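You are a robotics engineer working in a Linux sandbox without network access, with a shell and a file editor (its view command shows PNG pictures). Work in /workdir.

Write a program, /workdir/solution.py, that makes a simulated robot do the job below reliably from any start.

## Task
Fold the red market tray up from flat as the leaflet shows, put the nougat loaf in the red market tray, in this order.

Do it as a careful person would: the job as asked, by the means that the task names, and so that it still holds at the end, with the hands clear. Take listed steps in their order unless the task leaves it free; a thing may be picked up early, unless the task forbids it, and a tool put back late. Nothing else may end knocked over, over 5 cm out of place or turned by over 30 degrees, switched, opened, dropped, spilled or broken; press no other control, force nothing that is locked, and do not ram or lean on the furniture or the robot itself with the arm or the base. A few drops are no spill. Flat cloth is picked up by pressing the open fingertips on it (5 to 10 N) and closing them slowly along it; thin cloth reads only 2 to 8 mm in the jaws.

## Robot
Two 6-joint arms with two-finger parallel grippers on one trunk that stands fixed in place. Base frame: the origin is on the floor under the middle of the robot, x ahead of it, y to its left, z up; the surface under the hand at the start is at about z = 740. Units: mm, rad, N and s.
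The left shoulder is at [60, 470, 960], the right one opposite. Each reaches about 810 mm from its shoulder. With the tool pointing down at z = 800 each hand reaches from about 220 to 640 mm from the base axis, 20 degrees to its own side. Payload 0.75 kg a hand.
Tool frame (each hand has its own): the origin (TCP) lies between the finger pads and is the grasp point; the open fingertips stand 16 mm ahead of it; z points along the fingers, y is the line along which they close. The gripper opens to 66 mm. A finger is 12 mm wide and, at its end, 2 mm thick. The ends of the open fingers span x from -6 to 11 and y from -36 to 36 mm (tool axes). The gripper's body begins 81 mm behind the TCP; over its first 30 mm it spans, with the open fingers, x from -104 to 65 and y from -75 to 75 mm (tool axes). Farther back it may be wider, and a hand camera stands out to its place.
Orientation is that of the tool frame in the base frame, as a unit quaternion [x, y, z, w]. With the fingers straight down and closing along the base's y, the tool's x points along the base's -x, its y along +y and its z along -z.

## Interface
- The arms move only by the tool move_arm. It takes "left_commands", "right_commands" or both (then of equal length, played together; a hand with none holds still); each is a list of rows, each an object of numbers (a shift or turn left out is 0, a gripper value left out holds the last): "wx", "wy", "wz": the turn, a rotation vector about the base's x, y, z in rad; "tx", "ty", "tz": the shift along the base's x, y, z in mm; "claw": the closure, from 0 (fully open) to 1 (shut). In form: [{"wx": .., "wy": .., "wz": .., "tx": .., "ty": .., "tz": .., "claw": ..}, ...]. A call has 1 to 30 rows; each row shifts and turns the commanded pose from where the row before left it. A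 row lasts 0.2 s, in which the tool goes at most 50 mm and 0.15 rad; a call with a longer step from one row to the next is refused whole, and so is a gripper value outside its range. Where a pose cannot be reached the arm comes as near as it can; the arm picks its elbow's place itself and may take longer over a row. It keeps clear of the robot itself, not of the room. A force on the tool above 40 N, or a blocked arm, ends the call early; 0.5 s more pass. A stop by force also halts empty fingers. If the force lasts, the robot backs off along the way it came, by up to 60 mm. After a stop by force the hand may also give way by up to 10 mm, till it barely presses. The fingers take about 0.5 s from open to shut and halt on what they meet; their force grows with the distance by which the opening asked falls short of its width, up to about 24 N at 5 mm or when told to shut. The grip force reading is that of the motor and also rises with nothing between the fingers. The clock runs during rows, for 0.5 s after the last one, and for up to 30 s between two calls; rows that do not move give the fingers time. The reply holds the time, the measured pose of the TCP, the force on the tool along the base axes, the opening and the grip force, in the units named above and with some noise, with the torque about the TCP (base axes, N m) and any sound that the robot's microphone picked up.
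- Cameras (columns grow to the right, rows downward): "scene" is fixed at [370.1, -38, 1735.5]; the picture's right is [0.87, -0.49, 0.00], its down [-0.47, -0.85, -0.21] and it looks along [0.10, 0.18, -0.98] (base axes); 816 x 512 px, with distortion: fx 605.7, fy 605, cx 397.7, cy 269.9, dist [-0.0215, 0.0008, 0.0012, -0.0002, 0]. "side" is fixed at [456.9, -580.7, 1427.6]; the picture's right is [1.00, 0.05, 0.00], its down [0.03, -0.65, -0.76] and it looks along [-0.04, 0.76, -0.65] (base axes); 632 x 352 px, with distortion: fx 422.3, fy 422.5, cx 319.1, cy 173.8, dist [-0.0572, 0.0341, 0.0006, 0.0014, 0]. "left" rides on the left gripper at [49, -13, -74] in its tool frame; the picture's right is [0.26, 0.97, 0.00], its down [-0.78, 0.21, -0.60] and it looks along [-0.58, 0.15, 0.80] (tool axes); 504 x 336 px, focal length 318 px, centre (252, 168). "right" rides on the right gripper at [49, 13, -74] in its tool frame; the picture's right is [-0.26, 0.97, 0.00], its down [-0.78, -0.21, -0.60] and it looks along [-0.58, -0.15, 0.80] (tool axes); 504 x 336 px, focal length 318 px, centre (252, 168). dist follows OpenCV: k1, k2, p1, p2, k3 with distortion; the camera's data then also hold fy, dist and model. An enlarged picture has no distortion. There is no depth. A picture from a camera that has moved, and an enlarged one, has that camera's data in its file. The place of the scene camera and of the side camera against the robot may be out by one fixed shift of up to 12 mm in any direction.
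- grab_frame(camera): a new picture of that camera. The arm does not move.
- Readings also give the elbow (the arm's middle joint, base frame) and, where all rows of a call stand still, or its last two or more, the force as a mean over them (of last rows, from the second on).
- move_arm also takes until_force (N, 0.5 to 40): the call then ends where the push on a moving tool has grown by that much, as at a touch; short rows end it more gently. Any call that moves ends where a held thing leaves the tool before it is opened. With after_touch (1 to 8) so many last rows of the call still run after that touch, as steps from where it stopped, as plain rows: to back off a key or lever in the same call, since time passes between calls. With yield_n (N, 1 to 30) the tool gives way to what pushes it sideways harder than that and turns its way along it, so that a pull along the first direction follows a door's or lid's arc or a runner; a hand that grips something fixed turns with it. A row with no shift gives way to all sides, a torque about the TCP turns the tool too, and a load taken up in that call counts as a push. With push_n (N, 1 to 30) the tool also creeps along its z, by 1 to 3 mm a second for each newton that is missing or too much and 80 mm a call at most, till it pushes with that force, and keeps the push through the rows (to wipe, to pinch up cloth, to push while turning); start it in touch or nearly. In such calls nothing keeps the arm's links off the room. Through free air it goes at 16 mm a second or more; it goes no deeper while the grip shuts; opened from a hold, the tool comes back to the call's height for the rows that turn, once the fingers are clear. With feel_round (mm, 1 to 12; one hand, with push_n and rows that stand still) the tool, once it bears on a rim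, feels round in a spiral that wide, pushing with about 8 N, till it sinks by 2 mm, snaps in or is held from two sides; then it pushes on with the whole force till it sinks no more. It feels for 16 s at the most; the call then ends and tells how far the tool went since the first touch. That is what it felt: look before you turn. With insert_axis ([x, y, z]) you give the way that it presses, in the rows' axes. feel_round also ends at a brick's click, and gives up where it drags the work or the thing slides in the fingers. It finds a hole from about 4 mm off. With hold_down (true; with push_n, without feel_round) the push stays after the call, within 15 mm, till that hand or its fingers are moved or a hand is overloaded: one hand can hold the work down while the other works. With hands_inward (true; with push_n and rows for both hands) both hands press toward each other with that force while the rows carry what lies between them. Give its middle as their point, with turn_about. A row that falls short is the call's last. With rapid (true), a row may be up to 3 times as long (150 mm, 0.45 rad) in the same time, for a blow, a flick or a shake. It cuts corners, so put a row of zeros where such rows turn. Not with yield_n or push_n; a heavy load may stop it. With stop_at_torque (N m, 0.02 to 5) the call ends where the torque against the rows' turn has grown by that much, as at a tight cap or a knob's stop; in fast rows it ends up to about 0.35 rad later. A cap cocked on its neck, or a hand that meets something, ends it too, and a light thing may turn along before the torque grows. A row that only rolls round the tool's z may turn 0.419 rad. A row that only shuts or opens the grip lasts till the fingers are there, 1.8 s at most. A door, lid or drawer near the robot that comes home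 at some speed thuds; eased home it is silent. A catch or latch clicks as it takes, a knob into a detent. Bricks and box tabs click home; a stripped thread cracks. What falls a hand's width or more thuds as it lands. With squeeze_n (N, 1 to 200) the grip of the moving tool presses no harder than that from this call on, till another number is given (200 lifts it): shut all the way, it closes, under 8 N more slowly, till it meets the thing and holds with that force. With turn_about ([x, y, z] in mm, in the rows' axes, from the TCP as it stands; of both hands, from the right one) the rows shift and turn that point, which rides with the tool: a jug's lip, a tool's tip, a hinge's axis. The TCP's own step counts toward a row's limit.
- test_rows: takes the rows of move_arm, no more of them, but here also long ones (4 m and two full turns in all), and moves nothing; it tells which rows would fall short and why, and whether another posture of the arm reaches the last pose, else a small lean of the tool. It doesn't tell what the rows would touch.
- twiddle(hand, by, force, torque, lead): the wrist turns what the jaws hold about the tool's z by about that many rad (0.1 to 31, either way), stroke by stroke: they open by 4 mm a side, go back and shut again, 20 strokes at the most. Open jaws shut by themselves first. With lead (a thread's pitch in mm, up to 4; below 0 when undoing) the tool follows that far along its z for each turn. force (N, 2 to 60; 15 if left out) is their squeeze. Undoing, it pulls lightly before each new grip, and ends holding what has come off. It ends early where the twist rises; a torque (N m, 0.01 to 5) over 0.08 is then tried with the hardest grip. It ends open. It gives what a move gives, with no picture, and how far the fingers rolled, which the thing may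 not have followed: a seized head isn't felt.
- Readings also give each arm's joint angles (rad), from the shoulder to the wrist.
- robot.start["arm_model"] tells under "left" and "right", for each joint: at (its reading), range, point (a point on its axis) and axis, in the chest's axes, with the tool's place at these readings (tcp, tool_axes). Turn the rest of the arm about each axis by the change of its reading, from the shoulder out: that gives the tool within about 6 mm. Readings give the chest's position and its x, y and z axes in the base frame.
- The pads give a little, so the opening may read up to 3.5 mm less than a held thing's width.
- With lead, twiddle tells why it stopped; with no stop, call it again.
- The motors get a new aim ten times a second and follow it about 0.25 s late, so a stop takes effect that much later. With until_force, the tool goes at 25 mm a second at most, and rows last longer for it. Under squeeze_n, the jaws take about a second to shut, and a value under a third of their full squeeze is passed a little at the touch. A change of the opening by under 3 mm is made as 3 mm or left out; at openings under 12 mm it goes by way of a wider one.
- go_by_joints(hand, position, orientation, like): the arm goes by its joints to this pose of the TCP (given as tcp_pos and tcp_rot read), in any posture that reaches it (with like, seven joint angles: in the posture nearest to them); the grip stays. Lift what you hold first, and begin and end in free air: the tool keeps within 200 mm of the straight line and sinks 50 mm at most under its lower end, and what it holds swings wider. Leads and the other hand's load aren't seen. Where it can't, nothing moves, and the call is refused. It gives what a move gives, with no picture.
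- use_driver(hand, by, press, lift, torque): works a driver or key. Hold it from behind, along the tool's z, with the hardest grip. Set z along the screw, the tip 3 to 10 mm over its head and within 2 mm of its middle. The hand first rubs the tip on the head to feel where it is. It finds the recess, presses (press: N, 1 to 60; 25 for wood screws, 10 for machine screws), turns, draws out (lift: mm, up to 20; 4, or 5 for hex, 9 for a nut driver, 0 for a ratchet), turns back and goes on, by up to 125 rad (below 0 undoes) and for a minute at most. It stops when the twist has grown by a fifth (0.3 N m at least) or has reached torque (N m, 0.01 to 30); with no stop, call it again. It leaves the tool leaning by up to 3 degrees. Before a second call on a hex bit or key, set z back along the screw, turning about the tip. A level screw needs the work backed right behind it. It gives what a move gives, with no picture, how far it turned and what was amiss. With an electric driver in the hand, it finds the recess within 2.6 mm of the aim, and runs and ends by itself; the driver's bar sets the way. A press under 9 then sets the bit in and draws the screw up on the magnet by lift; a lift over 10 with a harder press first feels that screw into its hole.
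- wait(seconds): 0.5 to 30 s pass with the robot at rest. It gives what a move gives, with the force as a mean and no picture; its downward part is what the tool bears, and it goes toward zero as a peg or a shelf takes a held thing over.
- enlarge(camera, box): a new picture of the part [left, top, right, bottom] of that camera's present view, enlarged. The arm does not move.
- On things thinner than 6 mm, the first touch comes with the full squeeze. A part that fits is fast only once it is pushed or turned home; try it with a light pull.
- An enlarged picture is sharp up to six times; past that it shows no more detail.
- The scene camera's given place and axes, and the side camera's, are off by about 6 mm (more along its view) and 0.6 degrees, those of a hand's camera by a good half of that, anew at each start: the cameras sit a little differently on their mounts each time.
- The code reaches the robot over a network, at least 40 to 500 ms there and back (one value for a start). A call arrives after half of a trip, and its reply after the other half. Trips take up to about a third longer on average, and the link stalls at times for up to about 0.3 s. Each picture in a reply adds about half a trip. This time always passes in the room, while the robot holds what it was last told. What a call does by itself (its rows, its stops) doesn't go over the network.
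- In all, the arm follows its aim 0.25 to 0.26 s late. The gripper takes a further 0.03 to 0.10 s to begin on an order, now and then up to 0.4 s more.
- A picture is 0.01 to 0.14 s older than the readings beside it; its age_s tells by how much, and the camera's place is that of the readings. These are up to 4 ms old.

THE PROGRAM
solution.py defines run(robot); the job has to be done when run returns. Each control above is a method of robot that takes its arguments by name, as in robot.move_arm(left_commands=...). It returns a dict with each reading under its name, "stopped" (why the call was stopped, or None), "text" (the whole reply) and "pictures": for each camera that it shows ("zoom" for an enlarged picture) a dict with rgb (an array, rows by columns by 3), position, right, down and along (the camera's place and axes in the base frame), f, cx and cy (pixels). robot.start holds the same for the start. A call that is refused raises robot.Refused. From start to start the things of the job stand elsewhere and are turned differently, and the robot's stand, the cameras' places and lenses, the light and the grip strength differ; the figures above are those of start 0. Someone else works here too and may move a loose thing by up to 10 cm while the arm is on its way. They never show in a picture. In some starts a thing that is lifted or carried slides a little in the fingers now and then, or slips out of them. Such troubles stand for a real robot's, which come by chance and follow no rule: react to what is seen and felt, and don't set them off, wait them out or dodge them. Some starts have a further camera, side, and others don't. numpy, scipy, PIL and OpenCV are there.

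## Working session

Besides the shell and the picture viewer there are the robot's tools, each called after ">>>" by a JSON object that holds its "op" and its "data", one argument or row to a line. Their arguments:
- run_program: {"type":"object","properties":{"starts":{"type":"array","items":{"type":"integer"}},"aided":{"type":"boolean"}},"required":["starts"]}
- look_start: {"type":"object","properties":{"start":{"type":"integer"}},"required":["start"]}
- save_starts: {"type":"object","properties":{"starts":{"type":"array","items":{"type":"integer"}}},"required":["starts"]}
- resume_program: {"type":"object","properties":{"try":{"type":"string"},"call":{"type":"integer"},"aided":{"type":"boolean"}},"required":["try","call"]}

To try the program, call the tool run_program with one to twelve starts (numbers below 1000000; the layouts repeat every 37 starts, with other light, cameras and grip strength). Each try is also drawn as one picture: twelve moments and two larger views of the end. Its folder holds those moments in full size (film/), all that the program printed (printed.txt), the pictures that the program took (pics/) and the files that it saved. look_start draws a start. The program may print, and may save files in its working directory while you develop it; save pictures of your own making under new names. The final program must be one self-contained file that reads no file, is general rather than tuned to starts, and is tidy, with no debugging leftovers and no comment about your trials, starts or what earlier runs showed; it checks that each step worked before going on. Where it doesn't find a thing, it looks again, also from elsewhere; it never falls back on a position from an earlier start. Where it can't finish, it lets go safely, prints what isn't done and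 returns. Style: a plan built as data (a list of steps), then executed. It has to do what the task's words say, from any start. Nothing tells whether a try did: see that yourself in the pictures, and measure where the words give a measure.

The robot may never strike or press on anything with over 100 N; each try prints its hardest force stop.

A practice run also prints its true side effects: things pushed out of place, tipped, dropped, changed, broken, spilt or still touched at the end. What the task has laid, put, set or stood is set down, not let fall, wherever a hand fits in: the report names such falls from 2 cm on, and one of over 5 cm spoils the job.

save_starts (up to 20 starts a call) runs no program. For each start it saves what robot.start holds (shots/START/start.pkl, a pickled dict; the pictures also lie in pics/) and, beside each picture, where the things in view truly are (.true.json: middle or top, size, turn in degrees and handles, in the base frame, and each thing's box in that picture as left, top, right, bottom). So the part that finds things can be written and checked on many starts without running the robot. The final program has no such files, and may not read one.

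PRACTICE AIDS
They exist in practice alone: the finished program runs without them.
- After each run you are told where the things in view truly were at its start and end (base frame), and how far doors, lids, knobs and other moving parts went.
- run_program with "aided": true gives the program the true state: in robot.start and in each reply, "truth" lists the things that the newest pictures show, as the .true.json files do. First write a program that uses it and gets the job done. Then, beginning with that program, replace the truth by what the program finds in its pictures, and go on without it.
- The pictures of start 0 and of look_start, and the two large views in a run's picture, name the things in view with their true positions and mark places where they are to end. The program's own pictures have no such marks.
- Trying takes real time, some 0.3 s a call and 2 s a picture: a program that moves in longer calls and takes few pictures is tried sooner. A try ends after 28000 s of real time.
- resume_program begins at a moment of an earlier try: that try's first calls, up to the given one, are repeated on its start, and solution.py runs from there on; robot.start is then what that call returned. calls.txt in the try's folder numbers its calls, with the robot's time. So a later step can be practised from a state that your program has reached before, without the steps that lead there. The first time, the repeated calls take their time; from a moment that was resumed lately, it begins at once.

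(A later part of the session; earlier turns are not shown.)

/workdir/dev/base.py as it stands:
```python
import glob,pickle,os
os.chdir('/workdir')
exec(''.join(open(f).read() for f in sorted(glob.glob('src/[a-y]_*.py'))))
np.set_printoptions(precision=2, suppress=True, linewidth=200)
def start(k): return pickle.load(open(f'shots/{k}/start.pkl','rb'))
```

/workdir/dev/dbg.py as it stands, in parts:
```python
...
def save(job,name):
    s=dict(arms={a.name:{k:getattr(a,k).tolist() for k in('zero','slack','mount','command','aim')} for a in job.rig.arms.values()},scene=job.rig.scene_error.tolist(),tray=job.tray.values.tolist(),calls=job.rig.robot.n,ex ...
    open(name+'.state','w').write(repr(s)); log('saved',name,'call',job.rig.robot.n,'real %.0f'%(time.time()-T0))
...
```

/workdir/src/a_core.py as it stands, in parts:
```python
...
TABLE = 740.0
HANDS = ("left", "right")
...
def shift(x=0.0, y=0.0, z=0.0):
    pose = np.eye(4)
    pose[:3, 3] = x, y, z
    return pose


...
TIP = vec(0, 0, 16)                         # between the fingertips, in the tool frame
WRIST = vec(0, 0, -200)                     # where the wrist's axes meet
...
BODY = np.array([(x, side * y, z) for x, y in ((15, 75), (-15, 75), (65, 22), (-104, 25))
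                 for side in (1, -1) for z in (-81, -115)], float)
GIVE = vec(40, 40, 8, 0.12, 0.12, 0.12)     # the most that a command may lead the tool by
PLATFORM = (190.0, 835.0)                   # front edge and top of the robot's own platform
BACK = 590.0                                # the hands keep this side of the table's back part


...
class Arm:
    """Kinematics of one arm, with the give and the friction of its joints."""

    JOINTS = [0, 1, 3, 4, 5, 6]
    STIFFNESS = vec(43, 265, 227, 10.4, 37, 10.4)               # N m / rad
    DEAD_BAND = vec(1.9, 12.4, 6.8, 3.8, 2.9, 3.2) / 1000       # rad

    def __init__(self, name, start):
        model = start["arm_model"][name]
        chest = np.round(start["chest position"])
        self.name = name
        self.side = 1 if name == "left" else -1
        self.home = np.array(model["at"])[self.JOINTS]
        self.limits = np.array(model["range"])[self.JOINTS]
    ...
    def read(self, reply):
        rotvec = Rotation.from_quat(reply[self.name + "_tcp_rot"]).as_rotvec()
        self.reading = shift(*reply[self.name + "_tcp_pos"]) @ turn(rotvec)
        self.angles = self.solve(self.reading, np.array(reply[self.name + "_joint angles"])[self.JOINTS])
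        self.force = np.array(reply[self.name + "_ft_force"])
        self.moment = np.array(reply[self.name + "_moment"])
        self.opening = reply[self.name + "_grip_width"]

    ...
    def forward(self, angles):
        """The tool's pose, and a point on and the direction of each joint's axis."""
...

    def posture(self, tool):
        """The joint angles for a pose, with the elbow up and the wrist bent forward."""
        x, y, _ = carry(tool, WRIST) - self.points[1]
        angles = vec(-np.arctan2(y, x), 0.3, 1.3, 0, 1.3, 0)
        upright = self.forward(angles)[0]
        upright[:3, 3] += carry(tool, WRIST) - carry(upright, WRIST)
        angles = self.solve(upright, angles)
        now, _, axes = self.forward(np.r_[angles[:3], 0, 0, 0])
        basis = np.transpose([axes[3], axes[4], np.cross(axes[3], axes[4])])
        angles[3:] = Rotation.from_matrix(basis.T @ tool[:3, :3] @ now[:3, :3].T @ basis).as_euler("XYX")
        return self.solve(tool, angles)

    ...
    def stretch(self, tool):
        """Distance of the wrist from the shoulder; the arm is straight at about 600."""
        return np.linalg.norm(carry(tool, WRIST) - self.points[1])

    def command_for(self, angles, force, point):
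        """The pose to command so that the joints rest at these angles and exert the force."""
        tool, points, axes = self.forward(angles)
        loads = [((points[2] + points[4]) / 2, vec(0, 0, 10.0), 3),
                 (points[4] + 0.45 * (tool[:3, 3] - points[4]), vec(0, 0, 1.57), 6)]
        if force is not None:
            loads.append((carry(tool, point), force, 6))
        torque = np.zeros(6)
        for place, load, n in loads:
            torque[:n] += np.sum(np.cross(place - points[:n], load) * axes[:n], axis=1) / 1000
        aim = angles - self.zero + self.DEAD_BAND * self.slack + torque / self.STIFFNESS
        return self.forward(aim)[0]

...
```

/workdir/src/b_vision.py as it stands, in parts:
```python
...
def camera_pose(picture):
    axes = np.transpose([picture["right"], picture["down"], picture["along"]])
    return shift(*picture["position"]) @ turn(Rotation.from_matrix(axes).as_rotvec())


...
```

View /workdir/dev/a.png

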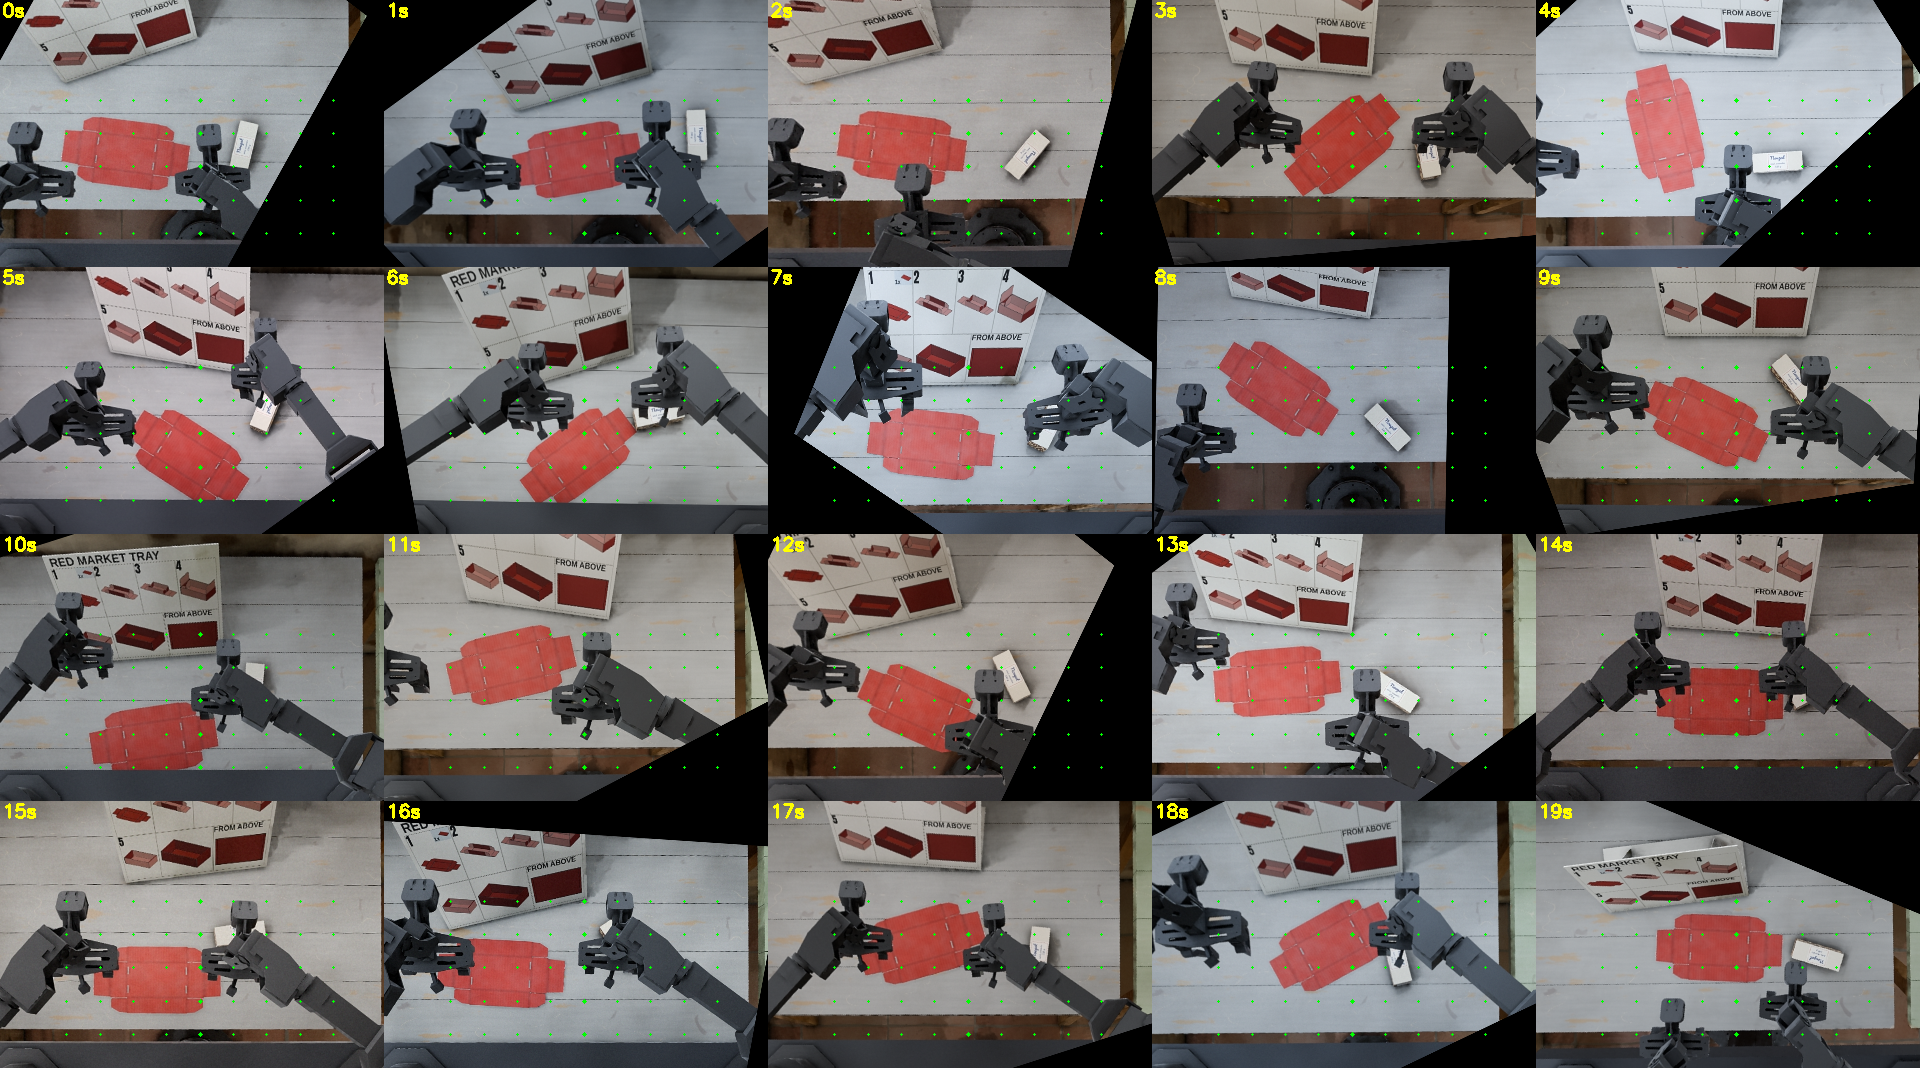

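View /workdir/dev/b.png

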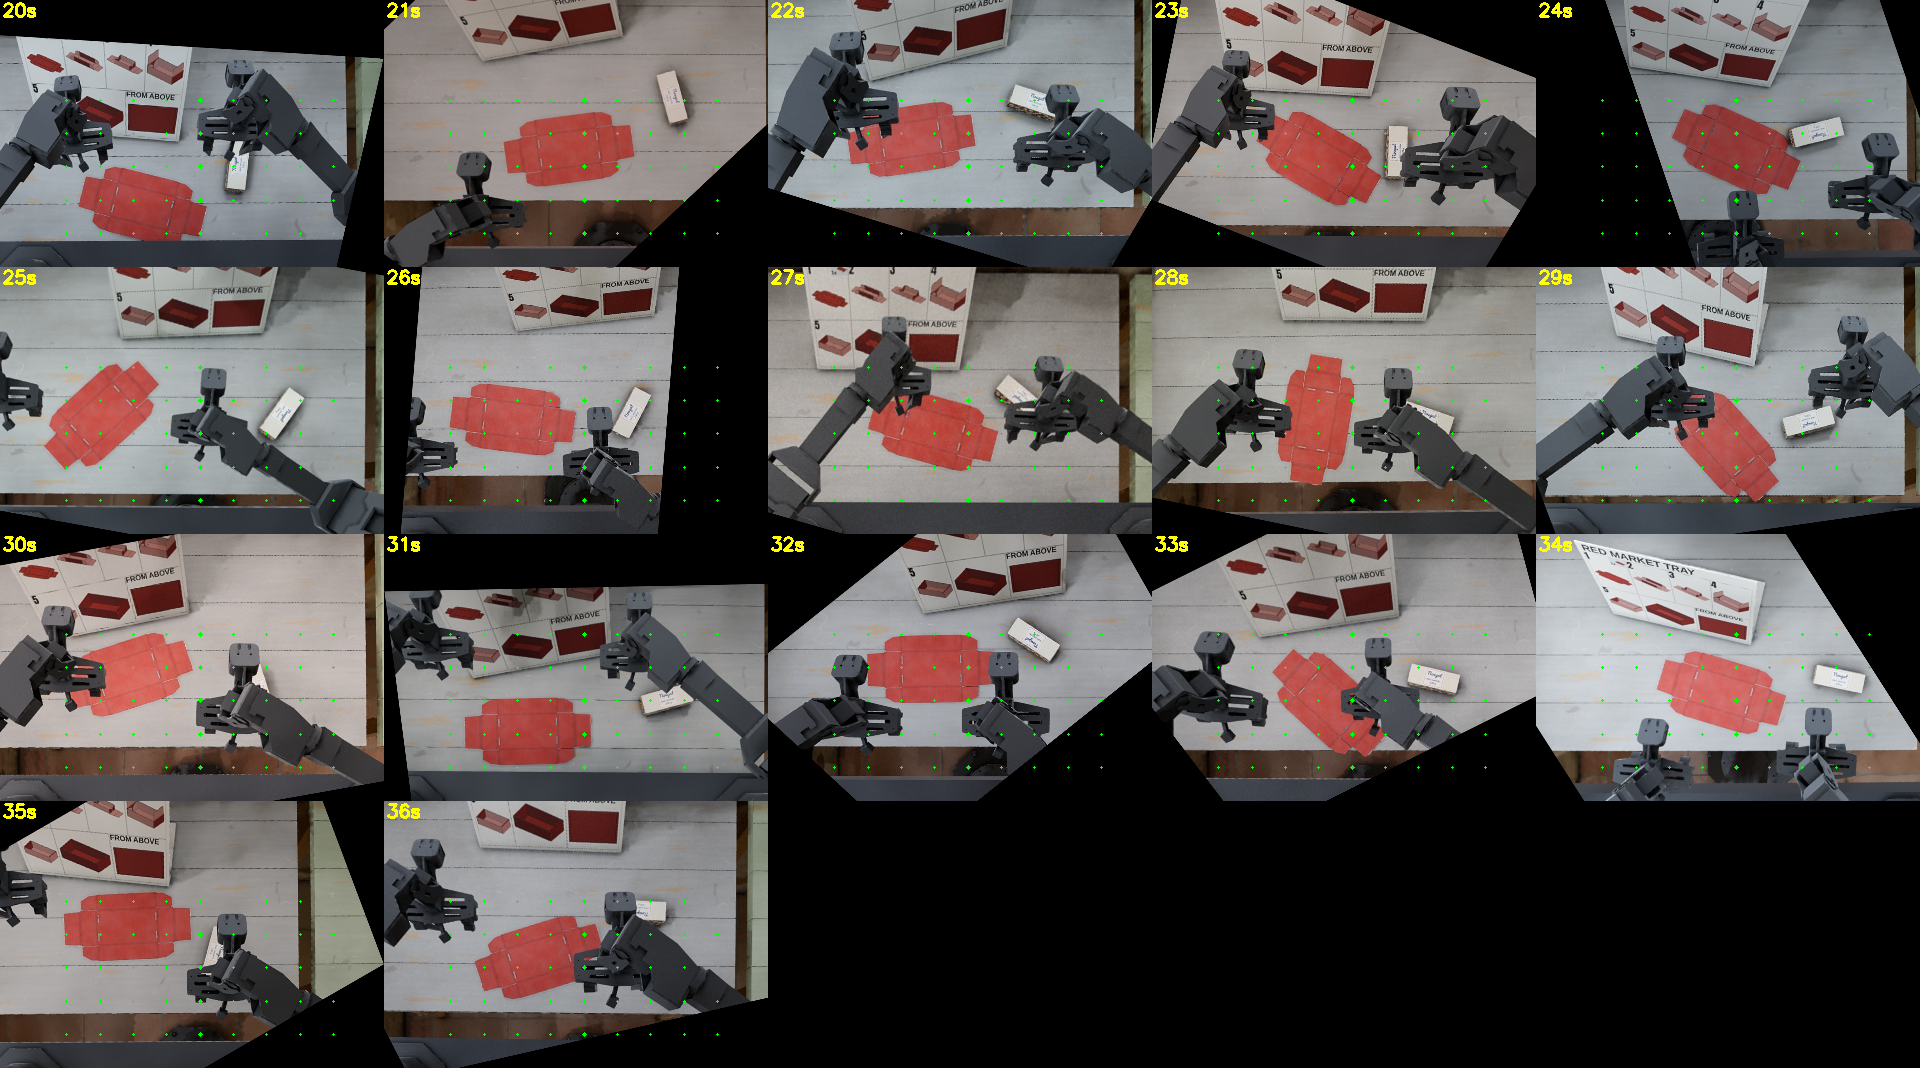

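```bash
cd /workdir && for r in 030 034 036; do echo == $r; grep -v TEXT runs/${r}_start1/log.txt | sed 's/ q \[.*want \[[^]]*\]//' | cut -c1-170; done; for r in 046 049; do echo == $r;  grep -v TEXT runs/${r}_start1/log.txt | sed 's/ q \[.*want \[[^]]*\]//; s/@[^ ]* //' | cut -c1-170; done
```

```text
== 030
drag 0.38 | @413,127/96 
look @391,189/93 
pinch 0.76 | @391,189/93 
pinched 1.25 64.3 | @391,189/93 
tilted 57.0 | @391,189/93 e+-=56
look @392,188/93 e+-=24
lift 0.98 | @392,188/93 e+-=24
shut 1.8 [-1.2 11.1 -1.7] | @391,185/92 e+-=42 tilt1
lifted 0.8 | @396,185/93 w-=61 e+-=44 tilt1
look @395,182/96 w-=29 e+-=24
bend 1.06 18.7 | @395,182/96 w-=29 e+-=24
shut 2.5 [ 0.6  7.8 -6.4] | @399,181/95 w-=45 e+-=24
bent 105 1.3 [-0.2 -0.8  9.9] | @399,181/95 w-=102 e+-=24 o+=-3 t+=3 tilt1
look @398,181/96 w-=51 e+-=24
bend 0.64 10.85 | @398,181/96 w-=51 e+-=24
shut 0.8 [-4.2 -2.5 -4.9] | @411,180/95 w-=74 e+-=24
bent 130 0.8 [0.3 0.4 5.9] | @403,182/98 w-=130 e+-=3
look @396,184/96 w-=67 e+-=13
bend 0.65 10.1 | @396,184/96 w-=67 e+-=13
shut 0.8 [-2.6 -1.5 -3.4] | @402,184/95 w-=74 e+-=13
bent 130 0.8 [-1.3 -0.4  6.1] | @404,184/97 w-=129
look @396,187/95 w-=70 e+-=12
saved wall1 call 83 real 67
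saved walls call 87 real 74
== 034
look @396,187/95 w-=70 e+-=12
bend 0.65 10.03 | @396,187/95 w-=70 e+-=12
shut 0.8 [ 2.   1.2 -0.3] | @403,187/95 w-=75 e+-=12
bent 131 0.8 [ 1.1 -0.6  5.6] | @400,187/96 w-=131
look @402,189/95 w-=77 e+-=10
slide 1.32 | @402,189/95 w-=77 e+-=10
look @349,199/-67 w-=76 e+-=10
pinch 0.76 | @349,199/-67 w-=76 e+-=10
pinched 0.9 63.6 | @350,199/-67 w-=76 e+-=10
tilted 54.5 | @357,197/-64 e-+=52 w-=76 e+-=10
look @371,193/-63 e-+=23 w-=75 e+-=10
lift 1.97 | @371,193/-63 e-+=23 w-=75 e+-=10
shut 2.9 [-3.4 -8.8 -4.4] | @373,190/-63 e-+=39 w-=75 e+-=10
lifted 0.8 | @422,188/-38 w+=49 e-+=18 w-=75 e+-=10 o-=2 tilt4
look @399,184/-50 w+=24 e-+=24 w-=75 e+-=10
bend 0.43 22.04 | @399,184/-50 w+=24 e-+=24 w-=75 e+-=10
shut 7.6 [-0.5 -4.2 -3.2] | @398,183/-50 w+=31 e-+=24 w-=75 e+-=10
bent 131 0.8 [ 0.1 -1.2  4.2] | @425,180/-42 w+=126 e-+=-2 w-=64 e+-=10 e--=-2 o+=-4 o-=2 tilt2
look @409,185/-49 w+=73 e-+=7 w-=64 e+-=10
bend 0.28 10.01 | @409,185/-49 w+=73 e-+=7 w-=64 e+-=10
shut 0.8 [ 2.7 -1.1  0.9] | @409,187/-49 w+=75 e-+=7 w-=64 e+-=10
bent 131 0.8 [0.2 0.4 4.5] | @422,175/-47 w+=127 e-+=-4 w-=60 e+-=10 o-=3 tilt3
look @410,187/-49 w+=75 e-+=5 w-=62 e+-=10
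bend 0.28 10.0 | @410,187/-49 w+=75 e-+=5 w-=62 e+-=10
shut 0.8 [-0.5 -0.8 -1.7] | @411,187/-49 w+=74 e-+=5 w-=62 e+-=10
bent 131 0.8 [ 0.4 -0.6  4.7] | @425,179/-46 w+=127 e-+=-4 w-=60 e+-=10 o-=3 tilt3
look @414,188/-50 w+=75 e-+=5 w-=62 e+-=10
slide 0.54 | @414,188/-50 w+=75 e-+=5 w-=62 e+-=10
look @361,127/-91 w+=74 e-+=5 w-=62 e+-=11
saved walls call 154 real 128
== 036
look @361,127/-91 w+=74 e-+=5 w-=62
bend 1.21 24.6 | @361,127/-91 w+=74 e-+=5 w-=62
shut 0.8 [-1.8  3.2 -1.7] | @361,126/-92 w+=74 e-+=5 w-=74 e+-=11
bent l e [0.4 1.6 2.1] [ 5.8 18.3 -2.3] F [-3 -4  3] w 1.1 @378,132/-83 w+=74 e-+=5 w-=123 tilt1
look @367,125/-91 w+=74 e-+=5 w-=77 e+-=10
hold 1.0 -1 [-0.1  0.9  0.4] | @367,125/-91 w+=74 e-+=5 w-=77 e+-=10
look @372,125/-91 w+=74 e-+=5 w-=77 e+-=10
ear 0.2 | @372,125/-91 w+=74 e-+=5 w-=77 e+-=10
tucked l e [-2.2  3.4  3.5] [-5.9 10.9 -0.6] F [-5 -3  3] w 2.4 @374,123/-92 w+=82 e-+=132 w-=77 e+-=10
look @373,124/-91 w+=75 e-+=76 w-=77 e+-=10
 r e [-1.1  0.6 -0.9] [-0.   0.3  0.1] F [0 0 8] w 0.8 @373,124/-91 w+=75 e-+=76 w-=77 e+-=10
ear 0.9 | @373,124/-91 w+=75 e-+=76 w-=77 e+-=10
tucked l e [-0.2 11.8  1.1] [15.4 -4.7  1. ] F [ 1 -2  7] w 0.8 @383,115/-97 w+=75 e-+=76 w-=77 e+-=10 e--=124
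look @379,119/-94 w+=75 e-+=76 w-=77 e+-=10 e--=71
 r e [ 0.6  5.3 -1.2] [-0.6  0.6 -1.4] F [-1  0  8] w 0.8 @379,119/-94 w+=75 e-+=76 w-=77 e+-=10 e--=71
saved ears call 185 real 73
== 046
look w+=75 e-+=76 w-=77 e+-=10 e--=71
[-4.9 -3.8 -1.5 -0.1 -0.   0. ]
[ 0.5  2.8 -2.8  0.   0.  -0. ]
flap 0.37 25.28 33.36 | w+=75 e-+=76 w-=77 e+-=10 e--=71
lifted r e [ 0.3 -0.4 -5.6] [-0.2 -0.1 -0.2] F [ 0  0 -4] w 0.8 w+=75 e-+=76 w-=67 e+-=10 e--=71 tilt11
entry l e [ 0.7  0.5 -0.2] [-0.1 -0.   0. ] F [-3 -6  6] w 33.6 w+=75 e-+=76 w-=67 e+-=10 e--=71 tilt11
shut l e [8. 2. 6.] [-0.4 -1.4 -0. ] F [ 0 -8 18] w 1.7 w+=75 e-+=76 w-=77 e+-=10 e--=71 i-=43
saved bitten call 192 real 14
d60 l e [-1.8  1.  -7.5] [-1.1  0.3  0.4] F [-4  2  1] w 0.8 w+=75 e-+=76 w-=77 e+-=10 e--=71 t-=11 i-=50
   h r e [-1.   1.3 -0.1] [ 0.   0.4 -0.2] F [ 3  1 13] w 0.8 w+=75 e-+=76 w-=77 e+-=10 e--=71 t-=11 i-=50
d75 l e [-3.5  1.1 -7.4] [-1.2 -0.9  1.8] F [-14   0  -1] w 1.1 w+=75 e-+=76 w-=78 e+-=10 e--=71 t-=25 i-=52
   h r e [-1.4  1.4 -0.1] [-0.1  0.8 -0.5] F [16 -1 13] w 0.8 w+=75 e-+=76 w-=78 e+-=10 e--=71 t-=25 i-=52
d90 l e [ 2.9  2.5 -1.8] [-1.  -2.8  2. ] F [-22  -2   3] w 2.0 w+=75 e-+=76 w-=78 e+-=10 e--=71 o-=6 t-=126 i-=-39
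   h r e [-1.8  1.3 -0.1] [-0.4  0.9 -0.8] F [29 -3 15] w 0.8 w+=75 e-+=76 w-=78 e+-=10 e--=71 o-=6 t-=126 i-=-39
d105 l e [-4.8  4.3 -6. ] [-2.  -7.7  1.5] F [-1  2  6] w 1.0 w+=75 e-+=76 w-=78 e+-=10 e--=71 t-=124 i-=-26 STOP stopped in row 4 (left hand): the arm was blocked; the c
   h r e [-2.1  1.5  0. ] [-0.5  1.1 -1.3] F [ 3 -1  2] w 0.8 w+=75 e-+=76 w-=78 e+-=10 e--=71 t-=124 i-=-26 STOP stopped in row 4 (left hand): the arm was blocked; the c
d120 l e [-8.8  5.8 -4.8] [ -2.  -16.8   2.1] F [0 1 7] w 1.1 w+=75 e-+=76 w-=78 e+-=10 e--=71 t-=136 i-=-31 STOP stopped in row 5 (left hand): the arm was blocked; the c
   h r e [-1.7  2.2  0.2] [-0.9  1.2 -1.2] F [3 0 2] w 0.8 w+=75 e-+=76 w-=78 e+-=10 e--=71 t-=136 i-=-31 STOP stopped in row 5 (left hand): the arm was blocked; the comm
d132 l e [-10.4   5.9  -3.1] [ -3.2 -21.1   3.4] F [0 2 8] w 1.3 w+=75 e-+=76 w-=78 e+-=10 e--=71 t-=149 i-=-36 STOP stopped in row 5 (left hand): the arm was blocked; th
   h r e [-2.1  0.8  0.1] [-1.2  1.3 -1.9] F [4 0 1] w 0.8 w+=75 e-+=76 w-=78 e+-=10 e--=71 t-=149 i-=-36 STOP stopped in row 5 (left hand): the arm was blocked; the comm
d132 l e [-8.7  5.8 -5.4] [ -4.3 -18.2   4.4] F [-3 -2 10] w 1.4 w+=76 e-+=86 w-=79 e+-=10 e--=71 t-=165 i-=-47 STOP stopped in row 3 (left hand): the arm was blocked; th
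   h r e [-2.3  0.7  0.2] [-1.4  1.4 -1.7] F [3 0 2] w 0.8 w+=76 e-+=86 w-=79 e+-=10 e--=71 t-=165 i-=-47 STOP stopped in row 3 (left hand): the arm was blocked; the comm
back l e [2.7 4.1 2.9] [ 0.8 -1.   0.6] F [ 0  3 -4] w 0.8 w+=75 e-+=76 w-=84 e+-=10 e--=71 o-=3 t-=102 i-=-21 tilt6
saved creased call 201 real 33
up l e [2.8 5.5 3.8] [ 2.5 -1.3  1.4] F [-6 -5  0] w 0.8 w+=74 e-+=78 w-=84 e+-=10 e--=84 o-=59 t-=94 i-=-21 tilt7
look w+=74 e-+=76 w-=78 e+-=10 e--=71 o-=29 t-=90 i-=-21
saved flap call 205 real 42
== 049
look w+=74 e-+=76 w-=78 e+-=10 e--=71 o-=29 t-=90 i-=-21
roll 0.58 | w+=74 e-+=76 w-=78 e+-=10 e--=71 o-=29 t-=90 i-=-21
w66 l e [-1.8 -0.3  0. ] [ 0.1  0.1 -0.1] F [ 0  0 -4] w 65.9 w+=74 e-+=76 w-=78 e+-=10 e--=73 o-=42 t-=89 i-=-21
w66 l e [-1.8 -0.   0.2] [-0.2  0.2  0. ] F [ 0 -1 -5] w 65.9 w+=74 e-+=76 w-=78 e+-=10 e--=78 o-=51 t-=89 i-=-21
w66 l e [-0.9  1.   0.1] [-0.1 -0.2  0.4] F [-2 -1 -4] w 65.9 w+=72 e-+=79 w-=78 e+-=10 e--=82 o-=62 t-=89 i-=-21
look w+=72 e-+=79 w-=88 e+-=10 e--=87 o-=63 t-=89 i-=-21
w66 l e [-2.8  1.7  0. ] [-0.  -0.1  0.2] F [-1  0 -5] w 65.9 w+=71 e-+=81 w-=88 e+-=10 e--=88 o-=68 t-=89 i-=-21 tilt1
w66 l e [-1.9  2.2 -0.1] [ 0.2 -0.   0.3] F [ 0  2 -3] w 65.9 w+=71 e-+=82 w-=88 e+-=10 e--=88 o-=70 t-=89 i-=-21 tilt1
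w66 l e [-1.   1.3  0.2] [-0.  -0.   0.3] F [-1  0 -4] w 65.9 w+=71 e-+=90 w-=88 e+-=10 e--=89 o-=82 t-=85 i-=-21 tilt1
w66 l e [-1.5  1.4 -0.7] [0.1 0.3 0.1] F [-4 -4  2] w 65.9 w+=71 e-+=106 w-=89 e+-=10 e--=90 o-=90 t-=77 i-=-21 tilt1
w42 l e [1.3 1.1 1.6] [ 0.2 -0.2  0.3] F [-2  3  5] w 42.6 w+=72 e-+=108 w-=89 e+-=10 e--=90 o-=90 t-=74 i-=-5
w39 l e [-1.1  1.7  3.2] [ 0.3  0.  -0. ] F [-5 -3  2] w 33.0 w+=72 e-+=104 w-=89 e+-=10 e--=91 o-=90 t-=44 i-=56
w39 l e [1.6 1.7 1.2] [ 0.3 -0.3 -0. ] F [-4  0  6] w 39.1 w+=72 e-+=104 w-=89 e+-=10 e--=90 o-=90 t-=50 i-=48
w33 l e [1.2 1.  3.7] [ 0.2 -0.2  0.4] F [-2  0  2] w 31.9 w+=72 e-+=97 w-=90 e+-=10 e--=90 o-=90 t-=25 i-=89
w33 l e [0.9 0.8 1. ] [ 0.2  0.1 -0.3] F [-2 -2  9] w 31.4 w+=72 e-+=95 w-=90 e+-=10 e--=90 o-=90 t-=22 i-=97
w26 l e [ 1.2  1.  -1.1] [-0.1  0.1 -0.3] F [-3  0 10] w 26.2 w+=73 e-+=89 w-=90 e+-=10 e--=89 o-=89 t-=29 i-=107
w18 l e [2.2 1.1 1.1] [ 0.1 -0.5  0.1] F [-4 -3 10] w 19.6 w+=73 e-+=89 w-=90 e+-=10 e--=90 o-=90 t-=35 i-=114
w11 l e [ 1.  -0.4  0.6] [ 0.5 -0.1  0.2] F [2 8 6] w 12.7 w+=75 e-+=90 w-=90 e+-=10 e--=90 o-=90 t-=46 i-=118
w7 l e [-0.3 -3.7 -0.2] [-0.5  0.  -0.2] F [-2 -1  2] w 8.3 w+=77 e-+=90 w-=90 e+-=10 e--=90 o-=90 t-=52 i-=121
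w7 l e [ 0.3 -1.5 -0.2] [-0.4  0.1 -0.4] F [-4 -4  1] w 8.1 w+=78 e-+=90 w-=90 e+-=10 e--=90 o-=90 t-=54 i-=121
saved rolled call 228 real 32
squeezed l e [1.7 4.1 3.8] [ 0.4 -0.6 -0.2] F [ 0  0 -5] w 7.1 w+=79 e-+=90 w-=92 e+-=10 e--=90 o-=90 t-=57 i-=120 tilt3
squeezed l e [1.4 5.1 4.8] [ 0.6 -0.2 -0.3] F [ 0  0 -5] w 6.4 w+=80 e-+=90 w-=92 e+-=10 e--=90 o-=90 t-=60 i-=118 tilt3
squeezed l e [1.7 6.4 5.3] [ 0.8 -0.5 -0.3] F [ 3  2 -3] w 5.6 w+=81 e-+=90 w-=92 e+-=10 e--=90 o-=90 t-=61 i-=119 tilt3
saved squeezed call 232 real 39
look w+=81 e-+=89 w-=89 e+-=10 e--=89 o-=86 t-=64 i-=66
look w+=81 e-+=89 w-=81 e+-=10 e--=89 o-=86 t-=64 i-=65
saved end1 call 235 real 44
```

```bash
cd /workdir && cat > dev/q1.py <<'E'
exec(open('/workdir/dev/base.py').read())
for k in (0,5,17,31):
    s=start(k)
    for n in HANDS:
        a=Arm(n,s); T,p,ax=a.forward(np.zeros(6)); print(k,n,s['chest position'],p.round(1).tolist(),T[:3,3], np.abs(T[:3,:3]-np.eye(3)).max().round(4))
print([ (k,start(k)['pictures']['scene']['position'], round(start(k)['pictures']['scene']['f'])) for k in range(37)])
print([ (k,start(k)['left_tcp_pos'],start(k)['right_tcp_pos']) for k in range(0,37,3)])
E
python3 dev/q1.py; cat dev/v1.py | head -50
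```

```text
0 left [0.1, 0.0, 960.0] [[60.0, 470.0, 912.0], [60.0, 470.0, 960.0], [119.5, 470.0, 1260.0], [119.5, 470.1, 1460.0], [119.5, 470.0, 1560.0], [119.4, 470.0, 1664.7]] [ 119.33  470.08 1759.67] 0.0008
0 right [0.1, 0.0, 960.0] [[60.0, -470.0, 911.9], [60.0, -470.0, 960.0], [119.5, -470.0, 1260.0], [119.6, -470.0, 1460.1], [119.5, -470.0, 1560.0], [119.5, -470.0, 1664.8]] [ 119.43 -469.97 1759.8 ] 0.0007
5 left [-0.1, 0.0, 960.0] [[60.0, 470.0, 911.9], [60.0, 470.0, 960.0], [119.5, 470.0, 1260.0], [119.5, 470.0, 1460.0], [119.5, 470.0, 1560.0], [119.5, 470.0, 1664.8]] [ 119.4   469.98 1759.79] 0.0009
5 right [-0.1, 0.0, 960.0] [[60.0, -470.0, 912.0], [60.0, -470.0, 960.0], [119.6, -470.0, 1260.0], [119.6, -470.0, 1460.0], [119.6, -470.0, 1560.0], [119.7, -470.1, 1664.8]] [ 119.65 -469.99 1759.75] 0.0008
17 left [-0.0, 0.1, 960.0] [[60.0, 470.0, 912.0], [60.0, 470.0, 960.0], [119.6, 470.0, 1260.0], [119.5, 470.0, 1460.0], [119.5, 470.0, 1560.0], [119.5, 470.0, 1664.7]] [ 119.42  470.01 1759.7 ] 0.0009
17 right [-0.0, 0.1, 960.0] [[60.0, -470.0, 911.9], [60.0, -470.0, 960.0], [119.5, -470.0, 1260.0], [119.6, -470.0, 1460.0], [119.5, -470.0, 1560.0], [119.5, -470.0, 1664.7]] [ 119.41 -469.94 1759.76] 0.0009
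31 left [-0.0, 0.2, 960.2] [[60.0, 470.0, 912.0], [60.0, 470.0, 960.0], [119.6, 470.0, 1260.0], [119.5, 470.0, 1460.0], [119.6, 470.0, 1560.0], [119.5, 470.0, 1664.7]] [ 119.51  470.08 1759.72] 0.0008
31 right [-0.0, 0.2, 960.2] [[60.0, -470.0, 911.9], [60.0, -470.0, 960.0], [119.5, -470.0, 1260.0], [119.6, -470.0, 1460.0], [119.5, -470.0, 1560.0], [119.5, -470.0, 1664.8]] [ 119.42 -469.96 1759.85] 0.0008
[(0, array([ 370.1,  -38. , 1735.5]), 606), (1, array([ 290.8, -235.5, 1670.8]), 524), (2, array([ 363. , -254. , 1712.7]), 489), (3, array([ 127.9,   -7.8, 1690.2]), 656), (4, array([ 315.8,  -59.7, 1714.8]), 633), (5, array([ -26.1, -260.5, 1991.2]), 703), (6, array([ 116.4,  -73.2, 1638.1]), 595), (7, array([  97.2,  158.1, 1621. ]), 703), (8, array([ 469.7,   21.7, 1927.1]), 703), (9, array([ 167.6,   -0.8, 1638. ]), 655), (10, array([   5.5,  -86.2, 2016.4]), 703), (11, array([ 146.6,    7.7, 1619. ]), 546), (12, array([ 277.5, -108. , 1680.4]), 588), (13, array([ 290.1,   41.7, 1725.4]), 511), (14, array([  48.7,  -58.5, 1993. ]), 703), (15, array([ 256.9,   28.7, 1710.8]), 554), (16, array([ 211.7,   78.4, 1663.3]), 654), (17, array([  90.6,  -84.4, 2034.4]), 703), (18, array([ 165.7,  -97. , 1635.2]), 558), (19, array([ 764.1,  -72.5, 2022. ]), 703), (20, array([  43.4,  162.7, 1704.9]), 703), (21, array([ 267.4, -272.2, 1871.7]), 680), (22, array([ 208.9,  149.7, 1630.9]), 610), (23, array([ 157.3,  164.9, 1659.1]), 703), (24, array([ 446.6,  161.9, 1721.5]), 703), (25, array([ 245.1,   69.1, 1751.9]), 614), (26, array([ 447.3,  -11.9, 1740.6]), 679), (27, array([ -64.9,  242. , 1996.5]), 703), (28, array([ 253. ,  -23.7, 1670.9]), 545), (29, array([  96.5,  -45.4, 1718.1]), 646), (30, array([ 193.1,   17.5, 1709.9]), 637), (31, array([ 134.7,  -29.3, 1692.2]),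 676), (32, array([ 304.1, -180.2, 1653.6]), 695), (33, array([ 202.2, -151.5, 1668.6]), 698), (34, array([ 604.4, -126.9, 1760.6]), 593), (35, array([ 215.2,   42. , 1697.3]), 614), (36, array([ 161.2,  -24.8, 1664. ]), 617)]
[(0, [344.7, 299.5, 1015.1], [348.6, -49.2, 976.3]), (3, [376.1, 179.7, 992.7], [369.0, -194.5, 1010.4]), (6, [344.7, 71.0, 969.9], [369.2, -193.7, 986.0]), (9, [350.1, 227.9, 1059.1], [325.1, -136.5, 987.8]), (12, [407.8, 260.2, 978.0], [275.5, -84.9, 1055.7]), (15, [349.1, 229.3, 1026.0], [345.2, -67.3, 987.5]), (18, [363.0, 205.3, 1046.1], [388.2, -149.0, 945.3]), (21, [274.4, 91.4, 1060.7], [303.6, -737.6, 992.2]), (24, [279.9, 70.5, 1046.8], [375.6, -181.7, 1015.8]), (27, [347.4, 232.4, 1063.5], [280.4, -66.5, 1053.8]), (30, [358.0, 261.0, 1028.3], [280.9, -66.2, 1064.0]), (33, [313.2, 164.7, 1043.2], [333.7, -112.2, 976.0]), (36, [422.4, 284.5, 980.7], [281.1, -64.5, 1065.4])]
exec(open('/workdir/dev/base.py').read())
import json
from PIL import Image
def tr(k): return {t['name']:t for t in json.load(open(f'shots/{k}/pics/000_scene.true.json'))['things']}
ims=[];l=[]
for k in range(37):
    s=start(k); c=s['pictures']['scene']; T=tr(k); lo=T.get('nougat loaf')
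    print(k,np.round(c['position']).astype(int),round(c['f']),np.round(c['dist'][:2],2),T['red market tray']['foot_top_z'][0],lo and (lo['centre'][:2],lo['yaw']),sep=' ',end=' | ' if k%2==0 else '\n')
    if lo and 'box' in lo:
        b=lo['box']; u,v=(b[0]+b[2])//2,(b[1]+b[3])//2
        l.append(np.array(Image.fromarray(c['rgb']).crop((u-60,v-60,u+60,v+60)).resize((200,200),Image.BICUBIC)))
while len(l)%9: l.append(l[0]*0)
Image.fromarray(np.vstack([np.hstack(l[i:i+9]) for i in range(0,len(l),9)])).save('dev/a.png')
# leaflet rectified for several tilts
rows=[]
for k in (19,34,14,10):
    c=start(k)['pictures']['scene']; t=tr(k)['leaflet']; P=shift(*t['centre'][:2],740)@rot_z(t['yaw'])@shift(0,-96.5,0); r=[]
    for tilt in (15,22,29):
        A,B=np.meshgrid(np.arange(-230,230,1.),np.arange(330,-40,-1.)); W=carry(P@rot_x(90-tilt),np.stack([A,B,A*0],-1))
        L=carry(inverse(camera_pose(c)),W).reshape(-1,3); px=cv2.projectPoints(L,np.zeros(3),np.zeros(3),np.array([[c['f'],0,c['cx']],[0,c['fy'],c['cy']],[0,0,1.]]),np.array(c['dist']))[0].reshape(*A.shape,2).astype('f4')
        im=cv2.remap(np.ascontiguousarray(c['rgb']),px[...,0],px[...,1],1); cv2.rectangle(im,(20,330),(440,330-int(265/cos(tilt))),(0,255,0),1); r.append(im)
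    rows.append(np.hstack(r))
Image.fromarray(np.vstack(rows)).save('dev/b.png')
```

```bash
cd /workdir && python3 - <<'E'
from PIL import Image
ims=[Image.open(f'shots/{k}/pics/000_side.png') for k in (31,20,10,6)]
W=800; ims=[i.resize((W,int(W*i.height/i.width))) for i in ims]; H=max(i.height for i in ims)
o=Image.new('RGB',(2*W,2*H))
for n,i in enumerate(ims): o.paste(i,(n%2*W,n//2*H))
o.save('dev/a.png')
E
```

```text
(no output)
```

View /workdir/dev/a.png

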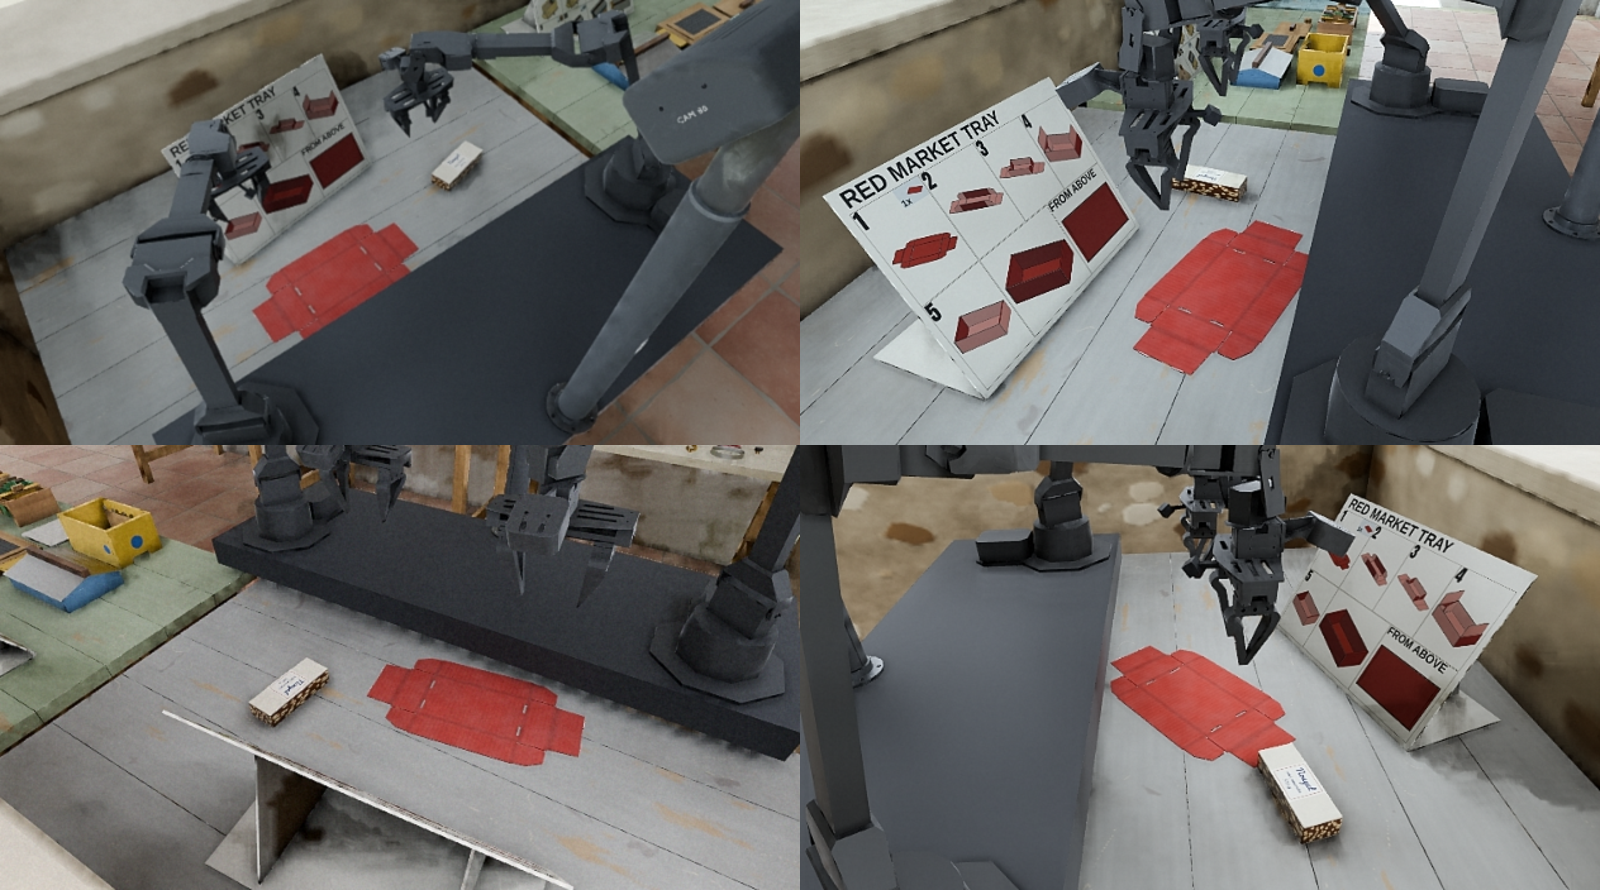

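```bash
cd /workdir && cat > dev/q2.py <<'E'
exec(open('/workdir/dev/base.py').read())
c=start(10)['pictures']['side']; H,W=c['rgb'].shape[:2]; k=W/800
K=np.array([[c['f'],0,c['cx']],[0,c['fy'],c['cy']],[0,0,1.]]); P=camera_pose(c)
for u,v in ((215,537-445),(218,563-445),(790,735-445),(785,757-445)):
    n=cv2.undistortPoints(np.array([[[u*k,v*k]]]),K,np.array(c['dist']))[0,0]; d=P[:3,:3]@np.r_[n,1]
    print([ (P[:3,3]+d*(x-P[0,3])/d[0]).round() for x in (180,190,200)])
E
python3 dev/q2.py
python3 - <<'E'
import re
s=open('/workdir/src/a_core.py').read()
old=s[s.index('    def posture(self, tool):'):s.index('    def command_for(')]
new='''    def stretch(self, tools):
        """From the shoulder to the wrist, for one pose of the tool or many."""
        return tools[..., :3, :3] @ WRIST + tools[..., :3, 3] - self.points[1]

    def posture(self, tools):
        """The joint angles for poses of the tool, with the elbow up and the wrist bent forward."""
        x, y, z = np.moveaxis(self.stretch(tools), -1, 0)
        bearing, slope = np.arctan2(y, x), np.arctan2(np.hypot(x, y), z)
        reach = np.sqrt(x * x + y * y + z * z)
        upper, fore = (slope + sign * np.arccos(np.clip((a * a + reach ** 2 - b * b) / (2 * a * reach), -1, 1))
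                       for sign, a, b in ((-1, self.UPPER_ARM, self.FOREARM), (1, self.FOREARM, self.UPPER_ARM)))
        forearm = Rotation.from_euler("ZY", np.stack([bearing, fore], -1)).as_matrix()
        hand = np.swapaxes(forearm, -1, -2) @ tools[..., :3, :3]
        return np.stack([-self.side * bearing, upper - self.CROOK, fore - upper + self.CROOK,
                         -self.side * np.arctan2(hand[..., 1, 2], hand[..., 0, 2]),
                         np.arccos(np.clip(hand[..., 2, 2], -1, 1)),
                         -self.side * np.arctan2(hand[..., 2, 1], -hand[..., 2, 0])], -1)

    def strain(self, poses, room):
        """How awkward the worst of these poses of the fingertips is: up to 1 will do."""
        tools = np.array(poses) @ shift(*-TIP)
        reach = np.linalg.norm(self.stretch(tools), axis=-1)
        roll, bend, spin = np.abs(self.posture(tools)[:, 3:]).T
        body = np.swapaxes(tools[:, :3, :3] @ BODY.T + tools[:, :3, 3:], 1, 2)
        return max(np.max(part) for part in (
            (reach - 480) / 85, (360 - reach) / 120, (1 - bend) / 0.65, (bend - 1.6) / 0.5,
            (roll - 1) / 1.0, (spin - 1.8) / 1.1, (TABLE + 40 - body[..., 2]) / 32, (55 - room.clearance(body)) / 40))

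'''
s=s.replace(old,new).replace('''    JOINTS = [0, 1, 3, 4, 5, 6]
''','''    JOINTS = [0, 1, 3, 4, 5, 6]
    UPPER_ARM, FOREARM, CROOK = 305.84, 300.0, 0.1958           # the upper arm is crooked by that many rad
''').replace('''PLATFORM = (190.0, 835.0)                   # front edge and top of the robot's own platform
BACK = 590.0                                # the hands keep this side of the table's back part
''','')
open('/workdir/src/a_core.py','w').write(s)
E
cat > dev/q3.py <<'E'
exec(open('/workdir/dev/base.py').read())
s=start(0)
for n in HANDS:
    a=Arm(n,s); q=np.array([.3,.2,1.4,.5,1.2,-1.]); T=a.forward(q)[0]; print(np.round(a.posture(T)-q,4), a.posture(np.array([T,T])).shape)
E
python3 dev/q3.py
```

```text
[array([ 180., -580.,  846.]), array([ 190., -567.,  854.]), array([ 200., -554.,  862.])]
[array([ 180., -596.,  773.]), array([ 190., -583.,  782.]), array([ 200., -569.,  791.])]
[array([180., 587., 825.]), array([190., 584., 833.]), array([200., 580., 841.])]
[array([180., 601., 781.]), array([190., 597., 790.]), array([200., 593., 798.])]
[-0. -0. -0.  0.  0.  0.] (2, 6)
[-0. -0. -0.  0. -0.  0.] (2, 6)
```

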